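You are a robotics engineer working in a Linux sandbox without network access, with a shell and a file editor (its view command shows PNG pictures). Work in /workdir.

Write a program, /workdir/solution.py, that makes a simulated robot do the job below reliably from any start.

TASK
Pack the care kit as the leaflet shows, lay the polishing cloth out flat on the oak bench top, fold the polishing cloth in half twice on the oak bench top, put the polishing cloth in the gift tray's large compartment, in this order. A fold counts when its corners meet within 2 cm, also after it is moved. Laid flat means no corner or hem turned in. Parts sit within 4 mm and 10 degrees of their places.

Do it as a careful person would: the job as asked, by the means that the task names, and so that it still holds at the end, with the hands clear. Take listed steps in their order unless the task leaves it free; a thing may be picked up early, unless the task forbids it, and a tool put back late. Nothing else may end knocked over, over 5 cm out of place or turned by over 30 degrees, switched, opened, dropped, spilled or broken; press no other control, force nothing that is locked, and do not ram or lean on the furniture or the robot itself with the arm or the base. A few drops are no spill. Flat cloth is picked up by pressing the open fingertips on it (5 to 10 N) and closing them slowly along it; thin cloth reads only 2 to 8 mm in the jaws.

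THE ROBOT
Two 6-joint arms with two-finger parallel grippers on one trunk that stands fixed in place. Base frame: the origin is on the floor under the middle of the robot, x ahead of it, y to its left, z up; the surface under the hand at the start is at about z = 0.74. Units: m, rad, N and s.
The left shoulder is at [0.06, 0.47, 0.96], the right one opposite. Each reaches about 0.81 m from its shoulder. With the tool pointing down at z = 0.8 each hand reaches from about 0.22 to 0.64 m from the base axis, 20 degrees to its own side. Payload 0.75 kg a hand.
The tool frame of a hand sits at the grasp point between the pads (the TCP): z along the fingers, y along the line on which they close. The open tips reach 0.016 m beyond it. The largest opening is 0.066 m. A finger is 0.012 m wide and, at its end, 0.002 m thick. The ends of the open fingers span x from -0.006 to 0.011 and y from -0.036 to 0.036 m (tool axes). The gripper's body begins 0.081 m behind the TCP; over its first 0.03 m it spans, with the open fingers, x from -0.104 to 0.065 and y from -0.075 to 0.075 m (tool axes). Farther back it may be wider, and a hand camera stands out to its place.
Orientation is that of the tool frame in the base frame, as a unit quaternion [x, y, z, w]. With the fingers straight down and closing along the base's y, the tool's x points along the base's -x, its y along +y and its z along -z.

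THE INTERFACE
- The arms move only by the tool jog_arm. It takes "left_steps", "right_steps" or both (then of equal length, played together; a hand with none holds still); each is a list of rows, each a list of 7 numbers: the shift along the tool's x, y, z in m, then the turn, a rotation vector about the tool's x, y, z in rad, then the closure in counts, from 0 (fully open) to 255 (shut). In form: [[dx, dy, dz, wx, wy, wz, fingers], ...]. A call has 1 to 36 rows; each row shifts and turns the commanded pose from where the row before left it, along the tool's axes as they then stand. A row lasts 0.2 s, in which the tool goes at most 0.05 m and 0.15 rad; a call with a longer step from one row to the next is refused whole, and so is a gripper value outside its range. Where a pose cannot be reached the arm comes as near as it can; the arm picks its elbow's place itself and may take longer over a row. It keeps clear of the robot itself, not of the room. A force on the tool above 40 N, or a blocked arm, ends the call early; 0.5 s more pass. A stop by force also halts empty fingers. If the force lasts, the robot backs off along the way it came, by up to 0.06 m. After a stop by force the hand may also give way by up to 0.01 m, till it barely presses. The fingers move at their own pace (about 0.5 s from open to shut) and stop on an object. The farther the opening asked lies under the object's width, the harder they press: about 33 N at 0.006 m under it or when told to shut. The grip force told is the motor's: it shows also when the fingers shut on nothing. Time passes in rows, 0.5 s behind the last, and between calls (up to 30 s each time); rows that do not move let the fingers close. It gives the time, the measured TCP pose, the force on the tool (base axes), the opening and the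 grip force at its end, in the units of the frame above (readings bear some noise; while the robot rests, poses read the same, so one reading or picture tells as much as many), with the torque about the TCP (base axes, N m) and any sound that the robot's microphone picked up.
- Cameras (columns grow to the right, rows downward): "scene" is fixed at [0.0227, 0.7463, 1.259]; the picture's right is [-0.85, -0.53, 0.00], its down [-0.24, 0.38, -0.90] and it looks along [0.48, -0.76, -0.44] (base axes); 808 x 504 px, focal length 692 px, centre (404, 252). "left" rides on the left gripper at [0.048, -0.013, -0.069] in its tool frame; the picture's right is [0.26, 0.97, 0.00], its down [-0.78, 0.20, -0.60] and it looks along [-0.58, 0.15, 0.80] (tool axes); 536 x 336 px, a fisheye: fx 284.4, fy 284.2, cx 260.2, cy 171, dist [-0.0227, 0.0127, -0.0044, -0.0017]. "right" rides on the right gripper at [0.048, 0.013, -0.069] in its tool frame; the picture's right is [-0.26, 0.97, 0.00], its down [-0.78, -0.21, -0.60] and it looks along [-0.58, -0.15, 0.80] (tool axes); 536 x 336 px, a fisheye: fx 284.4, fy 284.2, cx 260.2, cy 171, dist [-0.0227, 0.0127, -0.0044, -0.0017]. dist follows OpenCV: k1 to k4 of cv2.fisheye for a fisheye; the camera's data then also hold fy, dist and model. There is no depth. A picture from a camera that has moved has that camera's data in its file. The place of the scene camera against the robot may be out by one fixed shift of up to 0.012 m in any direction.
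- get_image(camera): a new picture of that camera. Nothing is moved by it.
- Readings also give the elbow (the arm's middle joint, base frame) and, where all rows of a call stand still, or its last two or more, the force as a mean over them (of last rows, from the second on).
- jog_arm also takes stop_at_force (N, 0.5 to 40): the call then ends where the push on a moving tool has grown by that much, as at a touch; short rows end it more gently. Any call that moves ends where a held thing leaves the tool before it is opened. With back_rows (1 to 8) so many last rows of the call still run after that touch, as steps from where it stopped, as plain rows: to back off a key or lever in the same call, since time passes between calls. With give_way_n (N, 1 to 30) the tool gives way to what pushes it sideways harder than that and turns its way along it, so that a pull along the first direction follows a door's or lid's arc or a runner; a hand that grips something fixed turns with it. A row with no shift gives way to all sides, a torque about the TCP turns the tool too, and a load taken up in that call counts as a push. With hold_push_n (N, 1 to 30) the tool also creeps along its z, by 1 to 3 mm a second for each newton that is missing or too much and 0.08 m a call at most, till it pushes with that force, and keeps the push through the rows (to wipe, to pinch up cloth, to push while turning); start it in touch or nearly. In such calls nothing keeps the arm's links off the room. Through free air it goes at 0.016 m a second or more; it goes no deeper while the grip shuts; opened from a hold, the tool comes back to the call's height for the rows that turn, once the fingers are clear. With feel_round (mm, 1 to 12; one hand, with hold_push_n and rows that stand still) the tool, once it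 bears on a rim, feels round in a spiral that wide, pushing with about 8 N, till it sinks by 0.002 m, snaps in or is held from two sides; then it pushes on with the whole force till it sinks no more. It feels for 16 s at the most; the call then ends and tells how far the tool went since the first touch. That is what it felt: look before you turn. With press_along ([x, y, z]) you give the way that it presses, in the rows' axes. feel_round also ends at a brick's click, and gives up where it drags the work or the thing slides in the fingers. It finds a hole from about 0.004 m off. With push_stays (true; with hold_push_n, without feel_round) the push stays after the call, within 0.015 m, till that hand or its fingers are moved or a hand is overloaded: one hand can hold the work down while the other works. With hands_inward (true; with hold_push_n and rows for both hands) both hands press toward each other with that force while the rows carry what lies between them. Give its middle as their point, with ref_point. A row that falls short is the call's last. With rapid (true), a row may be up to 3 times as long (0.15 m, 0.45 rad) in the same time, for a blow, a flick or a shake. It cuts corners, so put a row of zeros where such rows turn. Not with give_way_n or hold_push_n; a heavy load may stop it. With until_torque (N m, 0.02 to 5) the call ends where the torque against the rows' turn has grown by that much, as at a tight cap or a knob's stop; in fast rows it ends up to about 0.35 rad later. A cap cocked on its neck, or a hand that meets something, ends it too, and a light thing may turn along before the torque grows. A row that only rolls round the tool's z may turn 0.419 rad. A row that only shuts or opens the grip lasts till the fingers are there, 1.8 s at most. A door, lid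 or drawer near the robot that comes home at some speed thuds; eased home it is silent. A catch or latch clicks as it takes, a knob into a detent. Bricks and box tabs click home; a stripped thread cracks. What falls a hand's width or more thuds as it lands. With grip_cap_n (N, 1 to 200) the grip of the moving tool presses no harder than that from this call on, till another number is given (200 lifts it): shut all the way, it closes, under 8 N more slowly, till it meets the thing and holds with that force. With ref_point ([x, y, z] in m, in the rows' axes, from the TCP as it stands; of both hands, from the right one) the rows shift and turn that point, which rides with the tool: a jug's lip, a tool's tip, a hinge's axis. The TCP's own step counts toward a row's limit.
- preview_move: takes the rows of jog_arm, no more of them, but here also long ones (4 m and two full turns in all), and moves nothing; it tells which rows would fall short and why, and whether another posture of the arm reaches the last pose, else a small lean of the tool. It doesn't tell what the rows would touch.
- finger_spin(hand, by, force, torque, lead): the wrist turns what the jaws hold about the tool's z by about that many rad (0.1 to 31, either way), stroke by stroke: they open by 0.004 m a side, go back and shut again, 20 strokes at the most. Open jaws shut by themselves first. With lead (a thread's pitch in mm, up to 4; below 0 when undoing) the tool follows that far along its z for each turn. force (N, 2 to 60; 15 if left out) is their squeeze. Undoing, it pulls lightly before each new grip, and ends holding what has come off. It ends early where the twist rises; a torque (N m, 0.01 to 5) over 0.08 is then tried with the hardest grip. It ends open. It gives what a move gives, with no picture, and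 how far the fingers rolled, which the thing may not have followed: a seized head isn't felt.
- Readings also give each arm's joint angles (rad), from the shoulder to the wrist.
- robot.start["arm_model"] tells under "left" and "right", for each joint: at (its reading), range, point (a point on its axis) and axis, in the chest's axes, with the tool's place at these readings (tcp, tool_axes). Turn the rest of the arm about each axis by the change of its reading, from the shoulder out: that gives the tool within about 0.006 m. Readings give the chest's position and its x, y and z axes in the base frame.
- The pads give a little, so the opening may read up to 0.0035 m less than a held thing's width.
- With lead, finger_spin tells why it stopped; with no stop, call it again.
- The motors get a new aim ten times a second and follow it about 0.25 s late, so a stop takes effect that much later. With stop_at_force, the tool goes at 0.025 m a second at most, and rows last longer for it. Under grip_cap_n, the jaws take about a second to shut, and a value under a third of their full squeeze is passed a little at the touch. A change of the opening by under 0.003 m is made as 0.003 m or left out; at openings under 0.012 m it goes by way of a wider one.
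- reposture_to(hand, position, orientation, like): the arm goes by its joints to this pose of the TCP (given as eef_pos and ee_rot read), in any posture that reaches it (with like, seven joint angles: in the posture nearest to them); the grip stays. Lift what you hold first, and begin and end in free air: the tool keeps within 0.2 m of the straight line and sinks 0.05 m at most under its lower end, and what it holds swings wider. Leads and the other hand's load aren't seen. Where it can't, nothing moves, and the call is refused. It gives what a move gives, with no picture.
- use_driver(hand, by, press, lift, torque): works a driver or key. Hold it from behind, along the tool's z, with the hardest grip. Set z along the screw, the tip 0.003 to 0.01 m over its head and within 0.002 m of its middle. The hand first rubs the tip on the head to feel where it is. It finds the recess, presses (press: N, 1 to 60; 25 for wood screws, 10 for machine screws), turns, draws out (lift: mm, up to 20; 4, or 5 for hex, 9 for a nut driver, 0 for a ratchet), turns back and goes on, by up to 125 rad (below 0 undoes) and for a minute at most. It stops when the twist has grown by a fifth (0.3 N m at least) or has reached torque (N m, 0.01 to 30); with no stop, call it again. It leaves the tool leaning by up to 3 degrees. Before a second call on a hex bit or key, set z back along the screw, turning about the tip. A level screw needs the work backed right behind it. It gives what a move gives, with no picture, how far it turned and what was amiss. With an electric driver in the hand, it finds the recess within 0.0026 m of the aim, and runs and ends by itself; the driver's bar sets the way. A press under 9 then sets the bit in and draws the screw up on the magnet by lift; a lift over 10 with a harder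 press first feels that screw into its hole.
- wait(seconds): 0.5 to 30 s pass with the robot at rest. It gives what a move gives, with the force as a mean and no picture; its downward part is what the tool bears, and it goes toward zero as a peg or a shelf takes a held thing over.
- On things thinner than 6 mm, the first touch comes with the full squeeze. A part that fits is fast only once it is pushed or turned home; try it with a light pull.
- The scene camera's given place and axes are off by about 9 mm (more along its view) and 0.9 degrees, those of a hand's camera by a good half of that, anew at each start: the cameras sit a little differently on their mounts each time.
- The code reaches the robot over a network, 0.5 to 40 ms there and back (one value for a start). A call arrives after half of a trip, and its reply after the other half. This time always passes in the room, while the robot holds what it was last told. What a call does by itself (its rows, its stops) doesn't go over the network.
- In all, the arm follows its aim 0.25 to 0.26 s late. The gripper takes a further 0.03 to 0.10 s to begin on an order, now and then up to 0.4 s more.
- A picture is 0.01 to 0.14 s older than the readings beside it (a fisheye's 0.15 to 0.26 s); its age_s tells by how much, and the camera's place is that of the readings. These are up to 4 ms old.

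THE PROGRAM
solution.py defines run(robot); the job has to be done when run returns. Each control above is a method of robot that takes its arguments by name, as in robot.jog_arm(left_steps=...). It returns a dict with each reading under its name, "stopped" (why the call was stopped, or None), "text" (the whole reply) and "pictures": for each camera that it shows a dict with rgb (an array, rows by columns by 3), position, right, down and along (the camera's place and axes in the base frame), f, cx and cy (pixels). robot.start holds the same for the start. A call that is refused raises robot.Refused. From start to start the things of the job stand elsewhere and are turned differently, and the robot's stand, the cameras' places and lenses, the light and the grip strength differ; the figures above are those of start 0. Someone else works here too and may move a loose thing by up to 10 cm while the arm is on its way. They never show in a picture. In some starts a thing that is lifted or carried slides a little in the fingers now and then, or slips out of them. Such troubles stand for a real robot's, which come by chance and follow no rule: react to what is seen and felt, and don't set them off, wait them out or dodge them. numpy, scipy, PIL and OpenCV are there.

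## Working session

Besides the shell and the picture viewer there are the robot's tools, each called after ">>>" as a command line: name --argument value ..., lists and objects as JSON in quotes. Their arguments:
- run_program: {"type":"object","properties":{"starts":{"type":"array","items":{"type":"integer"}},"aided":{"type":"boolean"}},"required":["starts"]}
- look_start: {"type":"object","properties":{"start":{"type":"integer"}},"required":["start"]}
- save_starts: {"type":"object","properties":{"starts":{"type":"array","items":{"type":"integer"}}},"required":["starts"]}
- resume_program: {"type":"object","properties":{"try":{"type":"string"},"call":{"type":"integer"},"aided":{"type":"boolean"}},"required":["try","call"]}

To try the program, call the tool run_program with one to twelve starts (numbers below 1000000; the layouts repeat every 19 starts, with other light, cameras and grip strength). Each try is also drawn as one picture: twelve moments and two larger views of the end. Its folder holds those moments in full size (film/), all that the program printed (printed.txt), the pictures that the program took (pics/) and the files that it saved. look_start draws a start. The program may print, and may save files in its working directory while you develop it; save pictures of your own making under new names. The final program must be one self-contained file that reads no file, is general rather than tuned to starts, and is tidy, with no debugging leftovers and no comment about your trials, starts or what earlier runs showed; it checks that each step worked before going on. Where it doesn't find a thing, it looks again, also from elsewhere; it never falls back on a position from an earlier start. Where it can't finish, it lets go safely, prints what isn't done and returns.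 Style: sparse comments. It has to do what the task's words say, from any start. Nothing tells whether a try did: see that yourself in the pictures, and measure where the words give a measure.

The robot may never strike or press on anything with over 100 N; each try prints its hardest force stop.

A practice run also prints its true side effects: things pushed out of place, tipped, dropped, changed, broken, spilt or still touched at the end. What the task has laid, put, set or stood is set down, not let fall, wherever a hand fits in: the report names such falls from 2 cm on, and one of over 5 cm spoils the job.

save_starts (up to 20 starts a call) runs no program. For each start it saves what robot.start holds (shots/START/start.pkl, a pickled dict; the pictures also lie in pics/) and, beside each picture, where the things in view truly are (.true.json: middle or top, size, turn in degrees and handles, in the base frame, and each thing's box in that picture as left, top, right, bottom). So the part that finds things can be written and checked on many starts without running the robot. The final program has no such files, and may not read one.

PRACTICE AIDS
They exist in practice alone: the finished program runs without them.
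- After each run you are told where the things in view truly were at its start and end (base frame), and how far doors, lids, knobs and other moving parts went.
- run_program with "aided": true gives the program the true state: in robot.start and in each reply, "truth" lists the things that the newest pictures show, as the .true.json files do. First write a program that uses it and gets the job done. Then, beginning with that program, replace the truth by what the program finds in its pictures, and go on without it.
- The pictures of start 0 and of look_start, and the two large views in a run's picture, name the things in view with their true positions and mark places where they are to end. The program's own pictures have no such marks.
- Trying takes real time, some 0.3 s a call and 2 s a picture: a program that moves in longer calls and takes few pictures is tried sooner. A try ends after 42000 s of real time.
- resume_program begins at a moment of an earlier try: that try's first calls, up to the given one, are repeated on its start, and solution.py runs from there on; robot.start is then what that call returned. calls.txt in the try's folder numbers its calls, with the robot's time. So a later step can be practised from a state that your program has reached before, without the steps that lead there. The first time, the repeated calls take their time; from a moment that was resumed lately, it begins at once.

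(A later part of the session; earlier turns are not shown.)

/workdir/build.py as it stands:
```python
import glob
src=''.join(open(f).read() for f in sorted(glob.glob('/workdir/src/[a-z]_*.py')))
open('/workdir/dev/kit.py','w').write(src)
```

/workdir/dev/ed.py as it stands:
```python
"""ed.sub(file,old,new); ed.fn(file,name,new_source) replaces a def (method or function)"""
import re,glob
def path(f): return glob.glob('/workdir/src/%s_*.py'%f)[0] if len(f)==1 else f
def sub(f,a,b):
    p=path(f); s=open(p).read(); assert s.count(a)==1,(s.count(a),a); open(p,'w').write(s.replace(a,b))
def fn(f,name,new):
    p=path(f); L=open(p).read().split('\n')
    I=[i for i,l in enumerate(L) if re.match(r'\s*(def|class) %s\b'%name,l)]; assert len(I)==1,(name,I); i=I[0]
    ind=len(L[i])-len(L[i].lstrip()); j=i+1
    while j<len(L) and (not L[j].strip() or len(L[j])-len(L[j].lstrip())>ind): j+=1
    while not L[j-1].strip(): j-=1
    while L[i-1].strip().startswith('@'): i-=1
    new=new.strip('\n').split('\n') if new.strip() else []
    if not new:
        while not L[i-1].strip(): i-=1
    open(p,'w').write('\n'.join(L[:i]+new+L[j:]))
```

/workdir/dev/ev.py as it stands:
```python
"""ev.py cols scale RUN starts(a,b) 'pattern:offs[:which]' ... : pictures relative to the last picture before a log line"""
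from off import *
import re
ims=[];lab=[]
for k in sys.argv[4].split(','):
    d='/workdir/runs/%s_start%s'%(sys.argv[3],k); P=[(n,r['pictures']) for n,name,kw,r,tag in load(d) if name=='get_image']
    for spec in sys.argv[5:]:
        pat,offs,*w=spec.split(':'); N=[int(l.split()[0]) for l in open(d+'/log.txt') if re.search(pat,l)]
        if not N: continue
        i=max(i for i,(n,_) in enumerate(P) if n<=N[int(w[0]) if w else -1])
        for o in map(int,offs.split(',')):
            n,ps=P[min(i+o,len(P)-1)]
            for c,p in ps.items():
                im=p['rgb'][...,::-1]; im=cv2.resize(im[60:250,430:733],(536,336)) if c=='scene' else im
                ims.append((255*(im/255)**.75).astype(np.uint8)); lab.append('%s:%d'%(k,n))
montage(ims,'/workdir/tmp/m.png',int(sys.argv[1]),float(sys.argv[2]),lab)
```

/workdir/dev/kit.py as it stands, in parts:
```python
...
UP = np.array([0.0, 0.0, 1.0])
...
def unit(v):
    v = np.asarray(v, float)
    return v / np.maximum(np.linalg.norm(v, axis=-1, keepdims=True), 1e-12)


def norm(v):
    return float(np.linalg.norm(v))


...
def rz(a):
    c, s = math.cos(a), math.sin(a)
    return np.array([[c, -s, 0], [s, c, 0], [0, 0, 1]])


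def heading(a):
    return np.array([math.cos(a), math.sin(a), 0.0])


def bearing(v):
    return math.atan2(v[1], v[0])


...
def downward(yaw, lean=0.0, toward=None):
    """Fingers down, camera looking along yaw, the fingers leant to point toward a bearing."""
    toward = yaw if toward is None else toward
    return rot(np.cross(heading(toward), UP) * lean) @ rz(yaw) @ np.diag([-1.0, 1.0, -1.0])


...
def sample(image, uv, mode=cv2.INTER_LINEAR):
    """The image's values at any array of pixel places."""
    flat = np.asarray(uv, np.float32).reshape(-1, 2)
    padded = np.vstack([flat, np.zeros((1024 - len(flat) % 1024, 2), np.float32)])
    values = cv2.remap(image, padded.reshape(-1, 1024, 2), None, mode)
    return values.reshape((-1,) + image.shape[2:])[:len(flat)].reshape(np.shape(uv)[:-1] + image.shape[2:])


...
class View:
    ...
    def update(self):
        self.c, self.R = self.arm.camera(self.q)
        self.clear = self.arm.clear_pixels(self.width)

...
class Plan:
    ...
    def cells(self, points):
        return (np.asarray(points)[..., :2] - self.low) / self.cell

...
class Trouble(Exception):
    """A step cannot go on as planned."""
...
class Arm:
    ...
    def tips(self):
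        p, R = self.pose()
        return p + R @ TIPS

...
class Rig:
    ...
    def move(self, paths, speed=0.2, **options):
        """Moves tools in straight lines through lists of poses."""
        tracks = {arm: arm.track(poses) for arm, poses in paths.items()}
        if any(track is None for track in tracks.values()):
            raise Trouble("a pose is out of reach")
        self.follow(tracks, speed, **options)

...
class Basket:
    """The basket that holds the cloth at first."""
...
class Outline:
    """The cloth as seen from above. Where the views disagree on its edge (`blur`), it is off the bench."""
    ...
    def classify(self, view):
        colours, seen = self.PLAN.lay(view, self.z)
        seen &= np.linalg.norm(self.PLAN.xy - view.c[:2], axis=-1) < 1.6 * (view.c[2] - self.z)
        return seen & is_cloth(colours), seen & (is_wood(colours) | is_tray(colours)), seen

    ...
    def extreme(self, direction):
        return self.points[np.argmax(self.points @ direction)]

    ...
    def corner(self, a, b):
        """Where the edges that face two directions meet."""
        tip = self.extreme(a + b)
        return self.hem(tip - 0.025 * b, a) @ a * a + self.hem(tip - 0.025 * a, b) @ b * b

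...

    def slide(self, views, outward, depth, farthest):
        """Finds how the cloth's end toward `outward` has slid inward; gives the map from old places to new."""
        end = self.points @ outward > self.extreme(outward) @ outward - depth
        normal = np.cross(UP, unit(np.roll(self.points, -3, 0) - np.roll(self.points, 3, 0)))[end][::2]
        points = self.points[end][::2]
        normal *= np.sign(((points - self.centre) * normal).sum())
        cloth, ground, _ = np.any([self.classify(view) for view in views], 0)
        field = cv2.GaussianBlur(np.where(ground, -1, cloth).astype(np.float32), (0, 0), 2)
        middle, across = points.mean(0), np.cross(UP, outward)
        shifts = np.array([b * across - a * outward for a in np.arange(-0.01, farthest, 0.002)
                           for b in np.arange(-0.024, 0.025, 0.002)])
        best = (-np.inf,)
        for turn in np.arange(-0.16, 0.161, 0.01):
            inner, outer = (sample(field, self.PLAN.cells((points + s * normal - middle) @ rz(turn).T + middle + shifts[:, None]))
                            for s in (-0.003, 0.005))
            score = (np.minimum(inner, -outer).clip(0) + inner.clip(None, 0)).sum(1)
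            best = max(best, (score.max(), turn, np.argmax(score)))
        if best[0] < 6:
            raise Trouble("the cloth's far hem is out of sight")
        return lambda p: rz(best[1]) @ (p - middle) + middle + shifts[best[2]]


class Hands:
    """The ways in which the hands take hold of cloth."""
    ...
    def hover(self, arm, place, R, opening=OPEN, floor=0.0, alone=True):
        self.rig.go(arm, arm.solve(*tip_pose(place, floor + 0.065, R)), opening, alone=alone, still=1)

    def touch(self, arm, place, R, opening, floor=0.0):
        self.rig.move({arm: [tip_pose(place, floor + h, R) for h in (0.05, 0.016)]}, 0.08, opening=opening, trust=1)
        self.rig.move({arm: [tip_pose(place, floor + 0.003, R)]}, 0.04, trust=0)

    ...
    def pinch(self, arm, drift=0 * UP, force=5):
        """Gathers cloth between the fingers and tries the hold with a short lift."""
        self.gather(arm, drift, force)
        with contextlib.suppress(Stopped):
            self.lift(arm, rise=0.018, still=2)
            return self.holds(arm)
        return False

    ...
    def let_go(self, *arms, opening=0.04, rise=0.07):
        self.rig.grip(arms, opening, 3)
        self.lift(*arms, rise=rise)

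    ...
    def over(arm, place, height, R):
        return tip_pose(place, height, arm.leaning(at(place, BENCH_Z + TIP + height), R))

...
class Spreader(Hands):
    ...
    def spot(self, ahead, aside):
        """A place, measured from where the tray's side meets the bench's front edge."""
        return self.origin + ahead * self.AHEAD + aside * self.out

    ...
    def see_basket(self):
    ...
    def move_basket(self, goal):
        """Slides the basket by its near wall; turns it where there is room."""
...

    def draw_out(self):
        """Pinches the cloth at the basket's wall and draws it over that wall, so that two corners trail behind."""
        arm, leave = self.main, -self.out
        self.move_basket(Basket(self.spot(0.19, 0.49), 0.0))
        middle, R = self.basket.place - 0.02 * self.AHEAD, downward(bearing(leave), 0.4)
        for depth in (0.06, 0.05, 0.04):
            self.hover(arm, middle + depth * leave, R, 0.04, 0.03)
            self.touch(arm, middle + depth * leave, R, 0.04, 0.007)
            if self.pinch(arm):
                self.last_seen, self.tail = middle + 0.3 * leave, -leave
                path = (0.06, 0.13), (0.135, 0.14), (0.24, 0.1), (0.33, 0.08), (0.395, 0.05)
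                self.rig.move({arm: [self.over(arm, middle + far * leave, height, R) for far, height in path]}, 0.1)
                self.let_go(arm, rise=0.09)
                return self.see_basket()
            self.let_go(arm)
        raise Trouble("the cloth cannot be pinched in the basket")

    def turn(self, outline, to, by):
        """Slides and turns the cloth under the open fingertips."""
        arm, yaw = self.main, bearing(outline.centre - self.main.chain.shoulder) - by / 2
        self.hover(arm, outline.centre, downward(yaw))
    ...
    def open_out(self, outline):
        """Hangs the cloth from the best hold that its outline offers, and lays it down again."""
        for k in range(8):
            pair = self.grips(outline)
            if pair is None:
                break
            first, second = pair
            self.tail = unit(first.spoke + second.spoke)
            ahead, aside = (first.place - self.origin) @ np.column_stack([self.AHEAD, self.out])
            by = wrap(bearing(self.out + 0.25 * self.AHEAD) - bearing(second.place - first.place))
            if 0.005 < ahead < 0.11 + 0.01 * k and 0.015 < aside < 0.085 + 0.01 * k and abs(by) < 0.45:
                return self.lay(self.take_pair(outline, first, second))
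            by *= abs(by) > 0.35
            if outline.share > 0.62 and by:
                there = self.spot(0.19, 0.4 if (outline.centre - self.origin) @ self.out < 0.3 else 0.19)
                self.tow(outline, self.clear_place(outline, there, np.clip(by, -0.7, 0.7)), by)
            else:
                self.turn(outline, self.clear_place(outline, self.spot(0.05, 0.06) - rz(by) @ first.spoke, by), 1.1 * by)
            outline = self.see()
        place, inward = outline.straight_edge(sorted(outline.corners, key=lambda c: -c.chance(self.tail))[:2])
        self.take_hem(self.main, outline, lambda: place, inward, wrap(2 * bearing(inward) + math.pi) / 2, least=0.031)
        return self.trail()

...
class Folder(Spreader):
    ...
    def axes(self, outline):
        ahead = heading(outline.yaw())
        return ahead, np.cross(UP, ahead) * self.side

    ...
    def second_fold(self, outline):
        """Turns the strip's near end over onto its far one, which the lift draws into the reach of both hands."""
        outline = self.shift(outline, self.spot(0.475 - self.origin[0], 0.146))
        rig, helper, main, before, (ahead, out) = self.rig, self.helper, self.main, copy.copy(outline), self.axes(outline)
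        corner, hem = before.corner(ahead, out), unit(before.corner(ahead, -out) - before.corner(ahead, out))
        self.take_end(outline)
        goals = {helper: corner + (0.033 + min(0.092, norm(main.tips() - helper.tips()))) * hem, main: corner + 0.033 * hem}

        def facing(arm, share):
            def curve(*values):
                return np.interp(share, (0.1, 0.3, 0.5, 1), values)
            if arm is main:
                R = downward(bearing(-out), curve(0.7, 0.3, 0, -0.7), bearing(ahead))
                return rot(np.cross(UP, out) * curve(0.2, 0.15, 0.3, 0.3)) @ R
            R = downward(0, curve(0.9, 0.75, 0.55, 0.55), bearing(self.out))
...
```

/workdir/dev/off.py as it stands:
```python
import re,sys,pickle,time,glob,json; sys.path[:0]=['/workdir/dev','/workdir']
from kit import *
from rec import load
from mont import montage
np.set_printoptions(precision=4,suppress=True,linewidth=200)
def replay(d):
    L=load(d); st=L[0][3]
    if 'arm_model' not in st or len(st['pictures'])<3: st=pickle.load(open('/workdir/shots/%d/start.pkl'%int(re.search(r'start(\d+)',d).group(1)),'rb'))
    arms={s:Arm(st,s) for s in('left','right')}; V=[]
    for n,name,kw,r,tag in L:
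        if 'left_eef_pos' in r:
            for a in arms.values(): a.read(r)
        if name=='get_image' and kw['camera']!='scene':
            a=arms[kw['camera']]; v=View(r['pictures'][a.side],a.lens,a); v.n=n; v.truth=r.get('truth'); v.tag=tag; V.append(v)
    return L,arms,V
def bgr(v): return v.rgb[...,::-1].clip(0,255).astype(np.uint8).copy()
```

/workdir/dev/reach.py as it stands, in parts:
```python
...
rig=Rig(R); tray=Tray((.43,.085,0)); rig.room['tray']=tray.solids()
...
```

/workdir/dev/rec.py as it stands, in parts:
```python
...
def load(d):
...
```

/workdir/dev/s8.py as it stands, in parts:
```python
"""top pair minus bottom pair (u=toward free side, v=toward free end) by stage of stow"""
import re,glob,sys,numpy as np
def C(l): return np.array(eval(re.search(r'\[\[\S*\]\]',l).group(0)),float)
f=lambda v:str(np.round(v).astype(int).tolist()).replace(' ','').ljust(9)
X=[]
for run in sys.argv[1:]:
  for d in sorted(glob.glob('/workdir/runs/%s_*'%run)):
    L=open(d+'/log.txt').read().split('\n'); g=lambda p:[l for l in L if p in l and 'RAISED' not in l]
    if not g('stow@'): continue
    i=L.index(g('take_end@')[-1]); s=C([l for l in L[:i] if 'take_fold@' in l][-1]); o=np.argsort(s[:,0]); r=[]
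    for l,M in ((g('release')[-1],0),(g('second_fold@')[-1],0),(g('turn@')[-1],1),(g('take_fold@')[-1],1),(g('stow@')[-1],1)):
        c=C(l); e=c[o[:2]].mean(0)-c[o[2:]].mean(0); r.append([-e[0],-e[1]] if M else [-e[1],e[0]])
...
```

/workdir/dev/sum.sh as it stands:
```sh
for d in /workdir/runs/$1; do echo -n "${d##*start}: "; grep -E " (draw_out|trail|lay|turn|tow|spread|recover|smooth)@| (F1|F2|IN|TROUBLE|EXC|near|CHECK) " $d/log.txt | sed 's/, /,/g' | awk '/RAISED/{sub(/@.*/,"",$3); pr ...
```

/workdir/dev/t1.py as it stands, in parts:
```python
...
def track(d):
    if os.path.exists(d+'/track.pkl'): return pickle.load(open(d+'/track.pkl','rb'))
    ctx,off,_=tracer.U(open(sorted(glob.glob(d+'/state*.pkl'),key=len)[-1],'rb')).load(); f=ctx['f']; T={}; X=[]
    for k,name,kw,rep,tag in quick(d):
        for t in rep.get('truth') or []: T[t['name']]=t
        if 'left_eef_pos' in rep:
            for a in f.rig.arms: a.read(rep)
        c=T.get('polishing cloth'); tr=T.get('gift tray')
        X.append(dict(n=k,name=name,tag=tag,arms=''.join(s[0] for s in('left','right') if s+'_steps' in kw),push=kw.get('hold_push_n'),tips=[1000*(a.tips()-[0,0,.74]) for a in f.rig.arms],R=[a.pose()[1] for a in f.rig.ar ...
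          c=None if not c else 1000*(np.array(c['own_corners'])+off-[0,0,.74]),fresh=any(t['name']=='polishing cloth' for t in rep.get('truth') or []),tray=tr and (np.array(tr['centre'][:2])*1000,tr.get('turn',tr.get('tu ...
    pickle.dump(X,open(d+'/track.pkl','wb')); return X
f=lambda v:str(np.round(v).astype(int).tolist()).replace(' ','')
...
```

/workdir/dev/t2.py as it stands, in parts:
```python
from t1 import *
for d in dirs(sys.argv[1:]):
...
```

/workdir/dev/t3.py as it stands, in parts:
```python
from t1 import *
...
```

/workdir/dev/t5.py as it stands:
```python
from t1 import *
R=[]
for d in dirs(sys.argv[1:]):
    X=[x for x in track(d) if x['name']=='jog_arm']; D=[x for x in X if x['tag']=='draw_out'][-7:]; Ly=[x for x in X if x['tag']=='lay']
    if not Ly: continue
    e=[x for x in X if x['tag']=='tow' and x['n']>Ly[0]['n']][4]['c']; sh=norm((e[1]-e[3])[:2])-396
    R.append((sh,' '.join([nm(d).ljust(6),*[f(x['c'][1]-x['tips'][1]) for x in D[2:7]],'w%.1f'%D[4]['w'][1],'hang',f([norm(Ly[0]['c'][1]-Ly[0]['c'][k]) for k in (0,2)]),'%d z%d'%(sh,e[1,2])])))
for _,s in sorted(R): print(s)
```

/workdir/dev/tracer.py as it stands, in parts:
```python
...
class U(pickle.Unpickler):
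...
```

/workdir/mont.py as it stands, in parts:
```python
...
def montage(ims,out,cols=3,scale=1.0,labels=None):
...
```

```bash
cd /workdir/dev; sh sum.sh '111_*' | sed 's/{[0-9]*  near right tray 3}//g'; python3 t5.py 111; python3 t3.py 111 | head -n -6; python3 s8.py 111
```

```text
0: draw_out35 u34 u35 w00 lay00 w00 FLAT.00(127,t240) {153  F1 [[-4,-6,-8],[-11,4,-1]]} u52 {194  F2 [[5,8,4],[4,14,10],[8,18,10]] 20 22} u27 {221  IN [[11,-4,4],[16,-2,5],[12,5,6]] 16 17}   {233  IN [[11,-4,4],[12,5,5],[17,-2,5]] 17 18} 
10: draw_out38 u40 w99 lay99 w98 smooth98 FLAT.98(129,t248) {155  F1 [[-2,-1,-4],[-5,1,-4]]} u51 {196  F2 [[10,5,1],[-2,3,2],[0,-1,11]] 12 15} u26 {221  IN [[4,2,3],[8,0,4],[-2,8,9]] 13 14}   {231  IN [[4,3,3],[9,0,4],[-3,8,9]] 14 15} 
11: draw_out31 u33 u33 u33 w00 lay00 w99 FLAT.99(138,t260) {162  F1 [[9,30,-1],[6,5,-2]]} u52 {203  F2 [[-19,-26,2],[5,-14,11],[-18,-20,16]] 32 32} u25 {228  IN [[-6,-13,0],[-32,13,2],[-26,18,5]] 37 37}   {238  IN [[-6,-16,0],[-32,13,2],[-27,19,4]] 41 41} 
12: draw_out36 u37 u37 w96 lay96 smooth99 w99 FLAT.99(144,t287) {168  F1 [[1,-2,-9],[-8,1,-7]]} u50 {209  F2 [[1,6,3],[1,15,4],[2,13,13]] 15 18} u26 {234  IN [[7,0,3],[14,3,4],[11,8,12]] 14 18}   {246  IN [[7,0,3],[14,2,4],[11,7,11]] 14 17} 
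13: draw_out33 u35 u35 w00 lay00 w00 smooth00 FLAT.00(140,t266) {166  F1 [[-5,-3,-3],[-5,4,-1]]} u51 {207  F2 [[4,6,2],[2,8,4],[0,9,9]] 9 13} u26 {234  IN [[8,-2,2],[9,1,3],[7,6,8]] 9 12} {244  IN [[8,-1,2],[9,2,3],[7,6,8]] 9 12} 
14: draw_out38 u39 w99 lay99 smooth99 w00 FLAT.00(129,t249) {153  F1 [[0,-1,-6],[-3,1,-10]]} u51 {194  F2 [[0,5,2],[1,5,3],[-4,3,11]] 5 12} u26 {221  IN [[5,0,2],[4,3,4],[-2,12,11]] 14 17}   {235  IN [[6,0,2],[4,2,3],[-2,11,10]] 14 16} 
15: draw_out36 u39 u38 u38 w97 lay97 smooth97 w00 FLAT.00(155,t304) {179  F1 [[-2,-2,-2],[-8,3,-3]]} u51 {220  F2 [[0,5,4],[9,26,24],[6,21,25]] 28 37} u25 {247  IN [[6,0,3],[22,-5,20],[22,-5,21]] 23 31}   {259  IN [[6,0,2],[24,-7,15],[22,-6,16]] 25 29} 
16: draw_out34 u34 w00 lay00 smooth00 w00 FLAT.00(134,t276) {158  F1 [[-2,-2,-7],[-13,1,-13]]} u51 {188  TROUBLE the cloth's far hem is out of sight} trail47 recover47 u47 w00 lay00 !spread {246  EXC SystemError('time') [('run',64),('spread',2093),('see',7)]} 
17: draw_out34 u37 u36 w99 lay99 smooth99 w00 FLAT.00(138,t265) {164  F1 [[-1,-6,-4],[-4,4,-1]]} u51 {205  F2 [[2,8,2],[3,14,4],[-2,11,6]] 14 15} u26 {230  IN [[10,-1,1],[16,0,4],[13,7,6]] 16 16}   {240  IN [[10,0,1],[16,1,4],[13,7,6]] 16 17} 
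3: draw_out39 u38 u37 u37 w00 lay00 smooth00 w00 FLAT.00(151,t288) {175  F1 [[1,-4,-5],[0,8,-5]]} u52 {216  F2 [[-1,3,4],[-4,3,7],[-13,6,10]] 14 17} u26 {241  IN [[4,0,3],[3,4,5],[1,18,8]] 18 20}   {251  IN [[4,0,2],[3,4,4],[0,17,7]] 17 18} 
4: draw_out38 u38 w99 lay99 w99 FLAT.99(118,t230) {142  F1 [[-1,-5,-6],[-8,0,-7]]} u51 {183  F2 [[2,8,3],[8,16,4],[5,10,12]] 18 18} u27 {208  IN [[9,-2,3],[17,-3,4],[16,-1,13]] 17 21}   {220  IN [[16,-3,4],[8,-2,4],[14,-1,11]] 16 18} 
7: draw_out37 u38 u39 u38 w64 lay64 w96 lay96 smooth99 smooth99 smooth00 w98 FLAT.98(204,t403) {230  F1 [[-9,0,-11],[-5,18,0]]} u51 {271  F2 [[1,-17,0],[1,-18,2],[-5,-26,4]] 26 27} u27 {298  IN [[-16,-7,0],[-15,-1,2],[-26,0,5]] 26 26}   {310  IN [[-16,-6,0],[-15,0,2],[-26,0,5]] 26 26} 
111_7  [-73,22,-6] [-69,21,-24] [-17,59,-31] [-36,68,-30] [-39,72,-119] w3.4 hang [278,229] -165 z13
111_12 [-66,27,-5] [-67,27,-24] [12,-73,-30] [13,-77,-31] [12,-77,-118] w3.2 hang [205,225] -33 z5
111_16 [-71,28,-6] [-70,29,-26] [-32,-54,-25] [-32,-57,-25] [-32,-59,-116] w3.1 hang [262,238] -21 z21
111_10 [-65,25,-6] [-63,28,-25] [-48,-49,-26] [-49,-55,-29] [-49,-56,-116] w4.3 hang [226,238] -14 z4
111_4  [-68,24,-4] [-69,25,-24] [-26,-73,-26] [-25,-74,-27] [-26,-76,-118] w3.2 hang [261,228] -14 z5
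111_11 [-72,22,-5] [-70,25,-24] [-20,53,-19] [-23,57,-23] [-20,57,-117] w3.6 hang [250,240] -11 z3
111_14 [-78,25,-3] [-76,25,-23] [-56,-50,-26] [-56,-55,-28] [-56,-56,-117] w3.2 hang [242,237] -11 z5
111_17 [-54,12,-1] [-59,20,-22] [-18,43,-33] [-16,46,-32] [-17,45,-123] w3.0 hang [262,271] -10 z2
111_13 [-63,25,-1] [-66,26,-22] [-34,40,-32] [-31,39,-32] [-33,40,-123] w3.1 hang [265,269] -10 z2
111_3  [-70,26,-4] [-67,25,-22] [-59,47,-21] [-64,50,-29] [-64,49,-124] w4.3 hang [260,267] -10 z1
111_15 [-76,20,-5] [-73,21,-22] [-49,46,-33] [-46,55,-31] [-45,58,-122] w3.6 hang [237,220] -10 z1
111_0  [-68,23,-5] [-68,23,-26] [12,-62,-29] [12,-66,-29] [12,-68,-118] w2.7 hang [251,246] -9 z1
111_0  [423,-82,16] [411,-173,14] open [1,-1,1] [-6,-1,3] [18,18] [[0,-1,0],[6,2,1],[-1,0,-2]] ret [[0,0,0],[6,2,-6],[5,0,-10]] 
111_10 [418,-119,20] [407,-199,13] open [3,-1,1] [-6,-1,5] [18,18] [[1,-1,0],[3,2,3],[-2,-3,-3]] ret [[-1,0,0],[6,-4,-23],[5,-3,-13]] 
111_11 [420,-108,19] [403,-196,12] open [3,3,-3] [-5,-3,6] [18,18] [[1,0,0],[0,1,6],[-1,-1,1]] ret [[0,0,0],[19,3,-16],[6,-2,-4]] 
111_12 [428,-84,18] [413,-171,13] open [1,0,-2] [-6,-3,4] [18,18] [[1,-1,0],[1,0,3],[1,-1,0]] ret [[0,0,0],[1,-3,-8],[5,-2,-11]] 
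111_13 [418,-83,18] [405,-173,13] open [2,1,-3] [-6,-3,3] [18,18] [[-2,-1,0],[-3,-1,5],[-4,-2,-5]] ret [[0,0,0],[5,-2,-15],[4,-2,-11]] 
111_14 [394,-95,20] [382,-183,13] open [4,2,-5] [-6,-4,5] [18,18] [[0,-1,0],[-1,-1,5],[-4,-1,1]] ret [[0,0,0],[2,-3,-12],[5,-2,-13]] 
111_15 [428,-86,16] [415,-175,13] open [3,2,-1] [-8,-5,3] [18,18] [[-2,-3,0],[-13,2,4],[-4,7,-2]] ret [[0,0,0],[25,1,8],[12,0,4]] 
111_17 [415,-89,20] [403,-178,11] open [0,2,-5] [-5,-2,7] [18,18] [[1,0,0],[-3,-1,9],[-4,-3,-1]] ret [[0,0,0],[6,-2,-18],[6,-3,-17]] 
111_3  [401,-97,19] [391,-188,13] open [2,0,-2] [-6,-3,3] [18,18] [[-1,-1,0],[-3,-1,2],[-6,-2,-3]] ret [[0,0,0],[5,-3,-16],[4,-2,-10]] 
111_4  [410,-80,19] [396,-169,13] open [2,2,-3] [-6,-3,5] [18,18] [[2,0,0],[1,0,2],[1,-3,-5]] ret [[0,0,0],[2,-4,-7],[5,0,-9]] 
111_7  [427,-113,18] [412,-200,13] open [3,-1,1] [-7,-2,3] [19,18] [[-2,-2,0],[-1,1,-3],[-9,-3,7]] ret [[2,1,0],[2,-4,-7],[6,0,-16]] 
111_0   [-9,-4]   [-12,4]   [-9,-1]   [-10,-1]  [-8,-4]  
111_10  [-4,0]    [0,6]     [0,6]     [-2,4]    [-1,-3]  
111_11  [5,-8]    [4,3]     [-1,2]    [-3,0]    [0,4]    
111_12  [-14,-2]  [-11,1]   [-10,-2]  [-10,-3]  [-9,-6]  
111_13  [-8,-4]   [-6,-1]   [-4,-3]   [-5,-4]   [-4,-4]  
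111_14  [-4,-3]   [-2,-2]   [0,-2]    [0,-3]    [2,-8]   
111_15  [-13,-4]  [-21,8]   [-24,6]   [-22,5]   [-19,5]  
111_17  [-12,-2]  [-8,0]    [-6,-4]   [-6,-6]   [-10,-4] 
111_3   [-6,-9]   [-3,-8]   [0,-10]   [-2,-13]  [0,-11]  
111_4   [-13,2]   [-9,6]    [-8,3]    [-8,2]    [-12,1]  
111_7   [12,-2]   [14,-2]   [14,0]    [12,-4]   [12,-3]  
mean    [-6,-3]   [-5,1]    [-4,0]    [-5,-2]   [-4,-3]  
sd      [8,3]     [9,4]     [9,4]     [8,5]     [8,5]    
dmean             [1,4]     [1,-2]    [-1,-2]   [1,-1]   
dsd               [3,4]     [2,2]     [1,1]     [2,3]    
```

```bash
cd /workdir/dev; grep -a -B12 -m1 'TROUBLE' ../runs/111_start16/log.txt | cut -c1-150 | tail -9; grep -a -B9 -m1 ' lay@' ../runs/111_start7/log.txt | cut -c1-150; grep -a -B5 -m1 ' F1' ../runs/111_start11/log.txt | cut -c1-170; python3 s4.py 111; python3 t2.py 111; python3 ev.py 4 0.75 111 16 'TROUBLE:-2,-1,0'; cp ../tmp/m.png ../tmp/m1.png; python3 ev.py 4 0.75 111 15 'release:0' ' F2 :-2,-1,0'; cp ../tmp/m.png ../tmp/m2.png;  python3 ev.py 4 0.75 111 11 'release:0:0' ' F1 :-2,-1,0'; cp ../tmp/m.png ../tmp/m3.png; python3 ev.py 4 0.75 111 7 'pinch left:-2:0' 'pinch right:-1,1,2:1'; python3 -c "
import cv2,numpy as np
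I=[cv2.imread('/workdir/tmp/m%s.png'%k) for k in (1,2,3,'')]; w=max(i.shape[1] for i in I); cv2.imwrite('/workdir/tmp/m.png',np.vstack([np.pad(i,((0,0),(0,w-i.shape[1]),(0,0))) for i in I]))"
```

```text
 151  322  first_fold@134   w25.2/25.2 [[550,-191,1],[272,-193,1],[285,-194,14],[552,-189,8]] 0.51
 158  335  see@151  share 0.49 c[411, -129] short 77  w25.2/66.0 [[550,-191,1],[272,-193,1],[285,-194,14],[552,-189,8]] 0.51
 158  335  F1 [[-2, -2, -7], [-13, 1, -13]]
 163  346   turn@158   w25.2/66.0 [[612,-228,1],[333,-225,1],[346,-228,13],[614,-225,8]] 0.51
 169  354   see@163  share 0.48 c[471, -165] short 80  w25.2/66.0 [[612,-228,1],[333,-225,1],[346,-228,13],[614,-225,8]] 0.51
 175  368    take_fold@170 left  w2.4/66.0 [[612,-228,1],[334,-229,1],[350,-232,15],[614,-225,8]] 0.50
 182  384   take_end@169   w2.2/2.4 [[604,-229,1],[333,-236,8],[344,-238,12],[609,-225,8]] 0.49
 188  394  second_fold@158 RAISED Trouble("the cloth's far hem is out of sight")
 188  394  TROUBLE the cloth's far hem is out of sight
  83  171    see@77  share 0.36 c[415, -155] short 131  w66.0/66.0 [[412,-156,1],[483,-37,4],[345,-213,1],[390,-281,1]] 0.39
  88  183    turn@83   w66.0/66.0 [[404,-193,1],[340,-72,4],[423,-278,1],[504,-269,1]] 0.38
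  94  190    see@88  share 0.35 c[405, -192] short 129  w66.0/66.0 [[404,-193,1],[340,-72,4],[423,-278,1],[504,-269,1]] 0.38
 102  205     pinch left True 1.5 [1, 14, 7]
 102  205    take_hem@94 left  w1.5/66.0 [[404,-193,1],[358,-84,24],[423,-278,1],[504,-269,1]] 0.37
 110  217     pinch right True 1.9 [55, 60, -21]
 110  217    take_hem@102 right  w1.5/1.9 [[404,-193,1],[359,-78,29],[427,-278,1],[502,-270,1]] 0.34
 121  242     see@114  share 0.50 c[336, -204] short 128  w29.8/66.0 [[494,-164,1],[227,-97,5],[334,-274,1],[375,-270,4]] 0.53
 126  253     tow@121   w29.8/12.1 [[601,-124,1],[328,-98,13],[362,-291,1],[486,-266,1]] 0.64
 126  253    lay@110   w29.8/12.1 [[601,-124,1],[328,-98,13],[362,-291,1],[486,-266,1]] 0.64
 138  260  spread@0  share 0.94 c[409, -194] short 14  w29.7/65.8 [[558,-332,1],[552,-65,3],[271,-59,2],[279,-334,3]] 0.99
 149  287   take_midline@138   w2.2/1.7 [[519,-344,1],[539,-70,2],[288,-59,2],[290,-336,3]] 0.87
 153  299   release [290, -68, 13] [523, -74, 11] [[558,-169,1],[279,-189,1],[275,-193,4],[552,-195,2]] 0.51
 155  302  first_fold@138   w25.5/24.6 [[558,-164,1],[280,-189,1],[274,-194,3],[549,-194,2]] 0.53
 162  315  see@155  share 0.50 c[410, -127] short 76  w25.5/66.1 [[558,-164,1],[280,-189,1],[274,-194,3],[549,-194,2]] 0.53
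 162  315  F1 [[9, 30, -1], [6, 5, -2]]
per hand (L,R): touch-mid, asym after pinch (far-near), loop, tilt deg, width | at release, final
111_0   2  -1  35 -101   2  -4  -4 |  -3   3  45 -101   3   6   6 | dx -8
111_10   2  -1  35 -101   3   1  -1 | -11  16  44 -101   3   0   1 | dx -4
111_11   7  -2  30 -101   2  -4  -5 |  -9 -13  50 -101   2 -26 -30 | dx 8
111_12   4  -2  34 -102   2   1  -1 |  -3   2  47 -102   2   1   2 | dx -4
111_13   0  -2  37 -103   2  -2  -4 |  -4   4  44 -103   2   4   3 | dx -5
111_14   2  -5  33 -92   2  -1  -1 |   0  -3  46 -103   2   1   1 | dx -2
111_15   1   1  37 -101   2  -2  -3 |  -2   6  43 -101   3   2   2 | dx -5
111_16  10  -5  31 -102   2  -1  -1 |  -4   9  44 -102   2   1   2 | dx -8
111_17   2   3  30 -91   2  -4  -4 |  -9  11  45 -102   2   6   6 | dx -2
111_3   1   0  32 -93   2  -8  -8 |  -9  10  45 -104   2   4   4 | dx 0
111_4   0  -1  34 -102   2   0   0 |  -1   5  46 -101   3   6   5 | dx -4
111_7   3   6  44 -90   2   0   0 |  -5 -10  39 -101   2 -18 -18 | dx -7
[ 0.08  0.73  0.07 -0.12  0.48  0.99  1.  ] [5.  6.4 6.1 3.9 0.3 7.1 7.7]
111_0  z0 [2,2] [[32,24,-10],[28,27,-17]] [[23,-3,-16],[22,7,-20]] [[25,-3,-16],[21,3,-23]] [[27,-1,-15],[25,1,-22]] | [12,-29,6] [14,-28,5] [20,-27,-3]
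111_10 z0 [5,1] [[35,22,-22],[34,28,-20]] [[29,1,-26],[28,6,-25]] [[27,-6,-28],[25,1,-28]] [[25,-8,-29],[25,0,-32]] | [23,-30,12] [24,-30,12] [29,-34,-6]
111_11 z0 [3,1] [[39,26,-24],[36,29,-12]] [[32,0,-29],[32,3,-17]] [[28,0,-27],[27,8,-16]] [[28,-1,-27],[28,4,-19]] | [14,-32,9] [13,-32,13] [26,-32,3]
111_12 z0 [8,1] [[33,23,-18],[33,33,-19]] [[28,-1,-19],[29,8,-23]] [[29,0,-18],[25,8,-25]] [[30,-9,-16],[27,3,-25]] | [15,-31,5] [16,-32,6] [19,-34,-3]
111_13 z0 [2,1] [[34,24,-19],[32,29,-20]] [[31,-2,-21],[28,7,-22]] [[30,-3,-18],[24,6,-24]] [[29,-5,-19],[24,2,-26]] | [16,-30,8] [12,-32,8] [17,-34,-5]
111_14 z0 [11,1] [[38,19,-22],[36,35,-20]] [[31,-1,-25],[29,9,-25]] [[29,-2,-19],[24,11,-24]] [[30,-7,-16],[29,5,-23]] | [13,-33,5] [11,-34,8] [14,-36,-5]
111_15 z0 [5,2] [[36,22,-13],[34,28,-16]] [[30,-2,-14],[28,2,-21]] [[30,-4,-13],[26,2,-22]] [[30,1,-13],[27,2,-24]] | [10,-32,6] [2,-27,7] [20,-27,13]
111_17 z0 [2,1] [[36,26,-18],[34,29,-17]] [[28,2,-22],[26,4,-23]] [[26,-2,-21],[22,4,-24]] [[27,-8,-21],[24,2,-27]] | [18,-29,9] [14,-31,13] [20,-34,-5]
111_3  z0 [6,1] [[36,22,-23],[32,27,-17]] [[29,-4,-28],[24,7,-22]] [[25,-5,-26],[22,3,-21]] [[27,-2,-25],[24,3,-23]] | [15,-30,10] [11,-31,10] [15,-34,-3]
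111_4  z0 [8,1] [[34,23,-19],[34,35,-20]] [[28,-2,-21],[28,8,-25]] [[26,-5,-18],[25,8,-25]] [[24,-11,-16],[25,5,-26]] | [16,-28,6] [17,-29,4] [20,-31,-4]
111_7  z0 [12,1] [[36,22,-19],[42,31,-19]] [[31,-1,-23],[37,9,-22]] [[29,-12,-21],[39,4,-22]] [[32,-9,-21],[39,-5,-22]] | [19,-37,1] [14,-38,3] [18,-40,-9]
```

View /workdir/tmp/m.png

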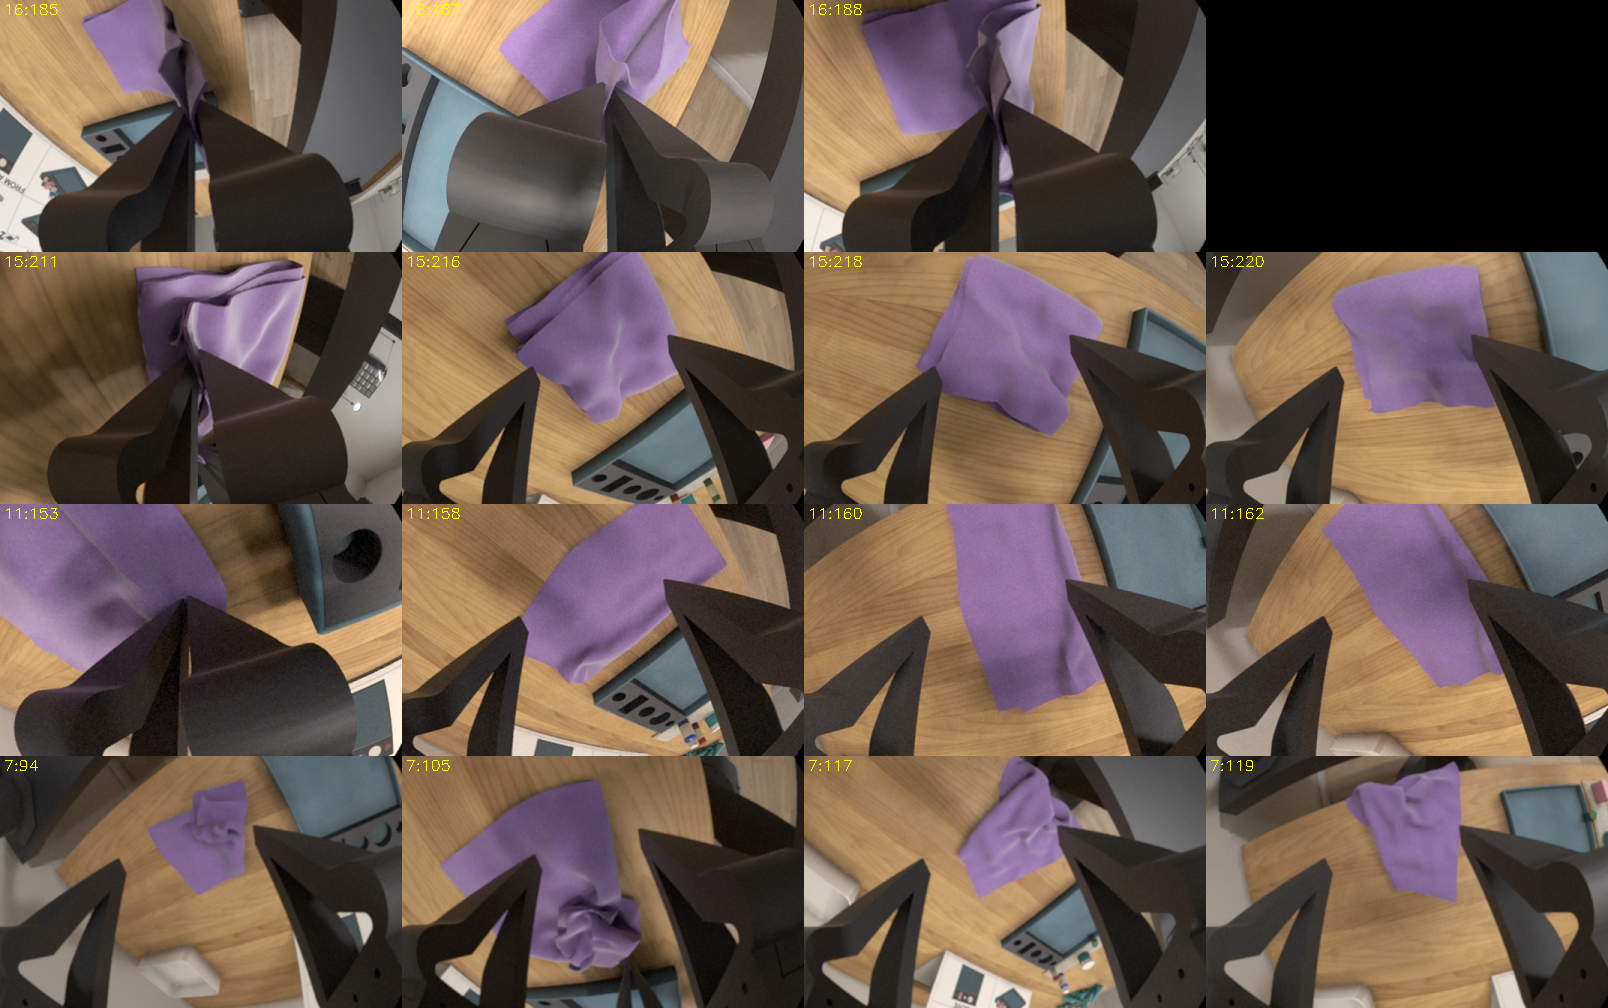

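```bash
cd /workdir/dev; cat s5.py; cat > t7.py <<'EOF'
from t1 import *
d='/workdir/runs/111_start16'; L,arms,V=replay(d); ctx=tracer.U(open(sorted(glob.glob(d+'/state*.pkl'),key=len)[-1],'rb')).load(); F=ctx[0]['f']
for x in F.rig.arms: arms[x.side].errors=x.errors
for v in V: v.update()
g=lambda a,b:[v for v in V if a<=v.n<=b]
o=Outline(g(164,169)); X=track(d); print([f(X[k]['c']) for k in (169,185,188)]); ims=[]
for vs in (g(184,185),g(187,188)):
    try: m=o.slide(vs,heading(o.yaw()),.07,.23); print(f(1000*m(o.corner(*F.axes(o)))))
    except Trouble as e: print(e)
    for v in vs:
        c,gr,_=o.classify(v); im=np.dstack([c*255,gr*120,o.mask*90]).astype(np.uint8); i,j=np.nonzero(o.mask); ims.append(cv2.resize(im[i.min()-30:i.max()+30,max(0,j.min()-80):j.max()+10],None,fx=2,fy=2))
montage(ims,'/workdir/tmp/m.png',2,1,list('abcd'))
EOF
python3 t7.py
```

```text
"""s5.py RUNS: F2 far corner: estimate - truth, and its motion till release"""
from off import *
import tracer
from tracer import mm
for d in sorted(sum((glob.glob('/workdir/runs/%s_*'%r) for r in sys.argv[1:]),[])):
    lines=open(d+'/log.txt').read().split('\n'); g=lambda p:[l for l in lines if p in l and 'RAISED' not in l]
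    if not g('second_fold@'): continue
    L,arms,V=replay(d); ctx=tracer.U(open(sorted(glob.glob(d+'/state*.pkl'),key=len)[-1],'rb')).load(); f=ctx[0]['f']; off=ctx[1]
    for x in f.rig.arms: arms[x.side].errors=x.errors
    i=lines.index(g('take_end@')[0]); m=re.match(r'\s*(\d+)\s+\d+\s+see@(\d+)',[l for l in lines[:i] if 'see@' in l][-1]); n0=int(lines[i].split()[0])
    vs=[v for v in V if int(m.group(2))<v.n<=int(m.group(1))]; W=[v for v in V if v.n>n0 and v.tag=='second_fold']
    for v in vs+W: v.update()
    T=lambda v:np.array([t for t in v.truth if t['name']=='polishing cloth'][0]['own_corners'])+off
    o=Outline(vs); a,b=f.axes(o); c=o.corner(a,b); t=T(vs[-1]); k=min(np.argsort(t[:,0])[2:],key=lambda i:t[i,2]); s='%s %s'%(d.split('/')[-1].replace('start',''),mm((c-t[k])[:2]))
    for j in range(0,len(W),2):
        try: e=mm((o.slide(W[j:j+2],a,.07,.23)(c)-T(W[j])[k])[:2])
        except Trouble: e='?'
        s+=' |%s mv%s'%(e,mm((T(W[-1])[k]-T(W[j])[k])[:2]))
    print(s.replace(', ',','))
['[[612,-228,1],[333,-225,1],[346,-228,13],[614,-225,8]]', '[[428,-205,1],[300,-216,193],[314,-218,184],[431,-200,8]]', '[[412,-205,1],[347,-188,118],[357,-190,106],[416,-200,9]]']
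[429,-203,0]
the cloth's far hem is out of sight
```

View /workdir/tmp/m.png

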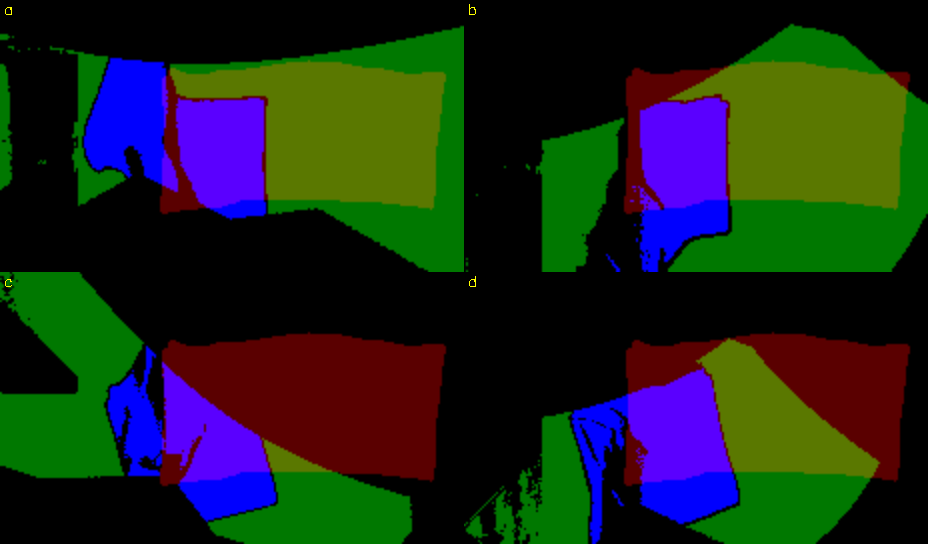

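```bash
cd /workdir/dev; python3 - <<'EOF'
from ed import *
fn('k','slide','''    def slide(self, views, outward, depth, farthest):
        """Finds how the cloth's end toward `outward` has slid inward; gives the map from old places to new."""
        end = self.points @ outward > self.extreme(outward) @ outward - depth
        normal = np.cross(UP, unit(np.roll(self.points, -3, 0) - np.roll(self.points, 3, 0)))[end][::2]
        points = self.points[end][::2]
        normal *= np.sign(((points - self.centre) * normal).sum())
        cloth, ground, _ = np.any([self.classify(view) for view in views], 0)
        field, middle = cv2.GaussianBlur(np.where(ground, -1, cloth).astype(np.float32), (0, 0), 2), points.mean(0)

        def fit(turn, shifts):
            inner, outer = (sample(field, self.PLAN.cells((points + s * normal - middle) @ rz(turn).T + middle + shifts[:, None]))
                            for s in (-0.003, 0.005))
            scores = (np.minimum(inner, -outer).clip(0) + inner.clip(None, 0)).sum(1)
            return scores.max(), turn, shifts[np.argmax(scores)]
        turn, shift = 0.0, -farthest / 2 * outward
        for along, aside, swing, step in ((farthest / 2, 0.06, 0.4, 0.004), (0.005, 0.005, 0.035, 0.001)):
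            shifts = np.array([shift + a * outward + b * np.cross(UP, outward)
                               for a in np.arange(-along, along, step) for b in np.arange(-aside, aside, step)])
            score, turn, shift = max(fit(turn + t, shifts) for t in np.arange(-swing, swing, 7 * step))
        if score < 6:
            raise Trouble("the cloth's far hem is out of sight")
        return lambda p: rz(turn) @ (p - middle) + middle + shift
'''.replace('swing','range_').replace('range_','sway'))
fn('l','draw_out','''    def draw_out(self):
        """Pinches the cloth at the basket's wall and draws it over that wall, so that two corners trail behind."""
        arm, leave = self.main, -self.out
        self.move_basket(Basket(self.spot(0.19, 0.49), 0.0))
        middle, R = self.basket.place - 0.02 * self.AHEAD, downward(bearing(leave), 0.4)
        # The hand backs off as it comes down, or it would stub the corner that hangs below it.
        path = ((0.06, 0.13, 0.4), (0.135, 0.14, 0.4), (0.24, 0.11, 0.5), (0.405, 0.1, 0.65), (0.405, 0.08, 0.65),
                (0.385, 0.06, 0.65), (0.36, 0.035, 0.6))
        for depth in (0.06, 0.05, 0.04):
            self.hover(arm, middle + depth * leave, R, 0.04, 0.03)
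            self.touch(arm, middle + depth * leave, R, 0.04, 0.007)
            if self.pinch(arm):
                self.last_seen, self.tail = middle + 0.3 * leave, -2 * leave
                self.rig.move({arm: [self.over(arm, middle + far * leave, height, downward(bearing(leave), lean))
                                     for far, height, lean in path]}, 0.1)
                self.let_go(arm, rise=0.09)
                return self.see_basket()
            self.let_go(arm)
        raise Trouble("the cloth cannot be pinched in the basket")
''')
sub('l','self.tail = unit(first.spoke + second.spoke)','self.tail = 2 * unit(first.spoke + second.spoke)')
sub('m','(0.033 + min(0.092, norm(main.tips() - helper.tips()))) * hem, main: corner + 0.033 * hem','(0.026 + min(0.093, norm(main.tips() - helper.tips()))) * hem, main: corner + 0.026 * hem')
EOF
python3 ../build.py; time python3 t7.py; python3 s5.py 111; cat v4.py v5.py
```

```text
['[[612,-228,1],[333,-225,1],[346,-228,13],[614,-225,8]]', '[[428,-205,1],[300,-216,193],[314,-218,184],[431,-200,8]]', '[[412,-205,1],[347,-188,118],[357,-190,106],[416,-200,9]]']
[431,-202,0]
[412,-198,0]
111_0 [5,3] |[4,3] mv[-10,0] |[3,4] mv[0,1] |[0,4] mv[0,0]
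111_10 [-4,-2] |[-6,0] mv[-9,3] |[-8,0] mv[-3,2] |[-10,4] mv[0,0]
111_11 [-11,-32] |[-15,-26] mv[-5,0] |[-18,-24] mv[1,1] |[-19,-25] mv[0,0]
111_12 [0,-1] |[3,4] mv[-12,-1] |[0,6] mv[-1,0] |[-6,3] mv[0,0]
111_13 [-1,1] |[1,4] mv[-13,1] |[-2,4] mv[1,1] |[-3,5] mv[0,0]
111_14 [-2,1] |[1,0] mv[-11,-1] |[-2,3] mv[-1,1] |[-1,4] mv[0,0]
111_15 [0,-2] |[1,1] mv[-11,-4] |[-2,4] mv[-2,-3] |[-5,1] mv[0,0]
111_17 [-4,2] |[-5,1] mv[-15,1] |[-4,3] mv[0,0] |? mv[0,0]
111_3 [-4,-2] |[-4,-3] mv[-11,1] |[-7,-2] mv[1,1] |[-5,6] mv[0,0]
111_4 [4,2] |[5,4] mv[-13,-1] |[1,5] mv[-2,0] |[0,2] mv[0,0]
111_7 [4,-21] |[1,-19] mv[-5,0] |[-3,-20] mv[-1,0] |[-7,-19] mv[0,0]
"""caches outlines at F1/F2/IN sees"""
from off import *
import tracer,os
for d in sorted(sum((glob.glob('/workdir/runs/%s_*'%r) for r in sys.argv[1:]),[])):
    if os.path.exists(d+'/outl.pkl'): continue
    lines=open(d+'/log.txt').read().split('\n'); out=[]
    I=[i for i,l in enumerate(lines) if re.search(r' (F1|F2|IN) ',l)]
    if not I: continue
    L,arms,V=replay(d); ctx=tracer.U(open(sorted(glob.glob(d+'/state*.pkl'),key=len)[-1],'rb')).load(); f=ctx[0]['f']; off=ctx[1]
    for x in f.rig.arms: arms[x.side].errors=x.errors
    def get(l,kind):
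        m=re.match(r'\s*(\d+)\s+\d+\s+see@(\d+)',l); vs=[v for v in V if int(m.group(2))<v.n<=int(m.group(1))]
        for v in vs: v.update()
        o=Outline(vs,.748 if kind=='IN' else .742); c=np.array([t for t in vs[-1].truth if t['name']=='polishing cloth'][0]['own_corners'])+off
        out.append((kind,o,c))
    for i in I:
        kind=lines[i].split()[2]; get([l for l in lines[:i] if 'see@' in l][-1],kind)
    pickle.dump(out,open(d+'/outl.pkl','wb'))
from off import *
from tracer import mm
R=[]
for d in sorted(sum((glob.glob('/workdir/runs/%s_*/outl.pkl'%r) for r in sys.argv[1:]),[])):
    for kind,o,c in pickle.load(open(d,'rb')):
        if kind!='F1': continue
        b=min(([c[0]-c[1],c[3]-c[2]],[c[0]-c[3],c[1]-c[2]]),key=lambda r:max(map(norm,r))); e=max(norm(x[:2]) for x in b)
        a=heading(o.yaw()); u=-np.cross(UP,a); P=(o.points-o.centre)@np.column_stack([a,u])
        w=[np.ptp(P[s*P[:,0]>.1,1]) for s in (-1,1)]; l=np.ptp(P[P[:,1]>.03,0]); l0=np.ptp(P[P[:,1]<-.03,0])
        R.append((e,'%s e%d len %d %d w %s n%d sh%.3f'%(d.split('/')[-2].replace('start',''),e*1000,l*1000,l0*1000,mm(w),len(o.corners),o.share)))
for _,s in sorted(R): print(s)
real	0m1.587s
user	0m1.661s
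sys	0m0.184s
```

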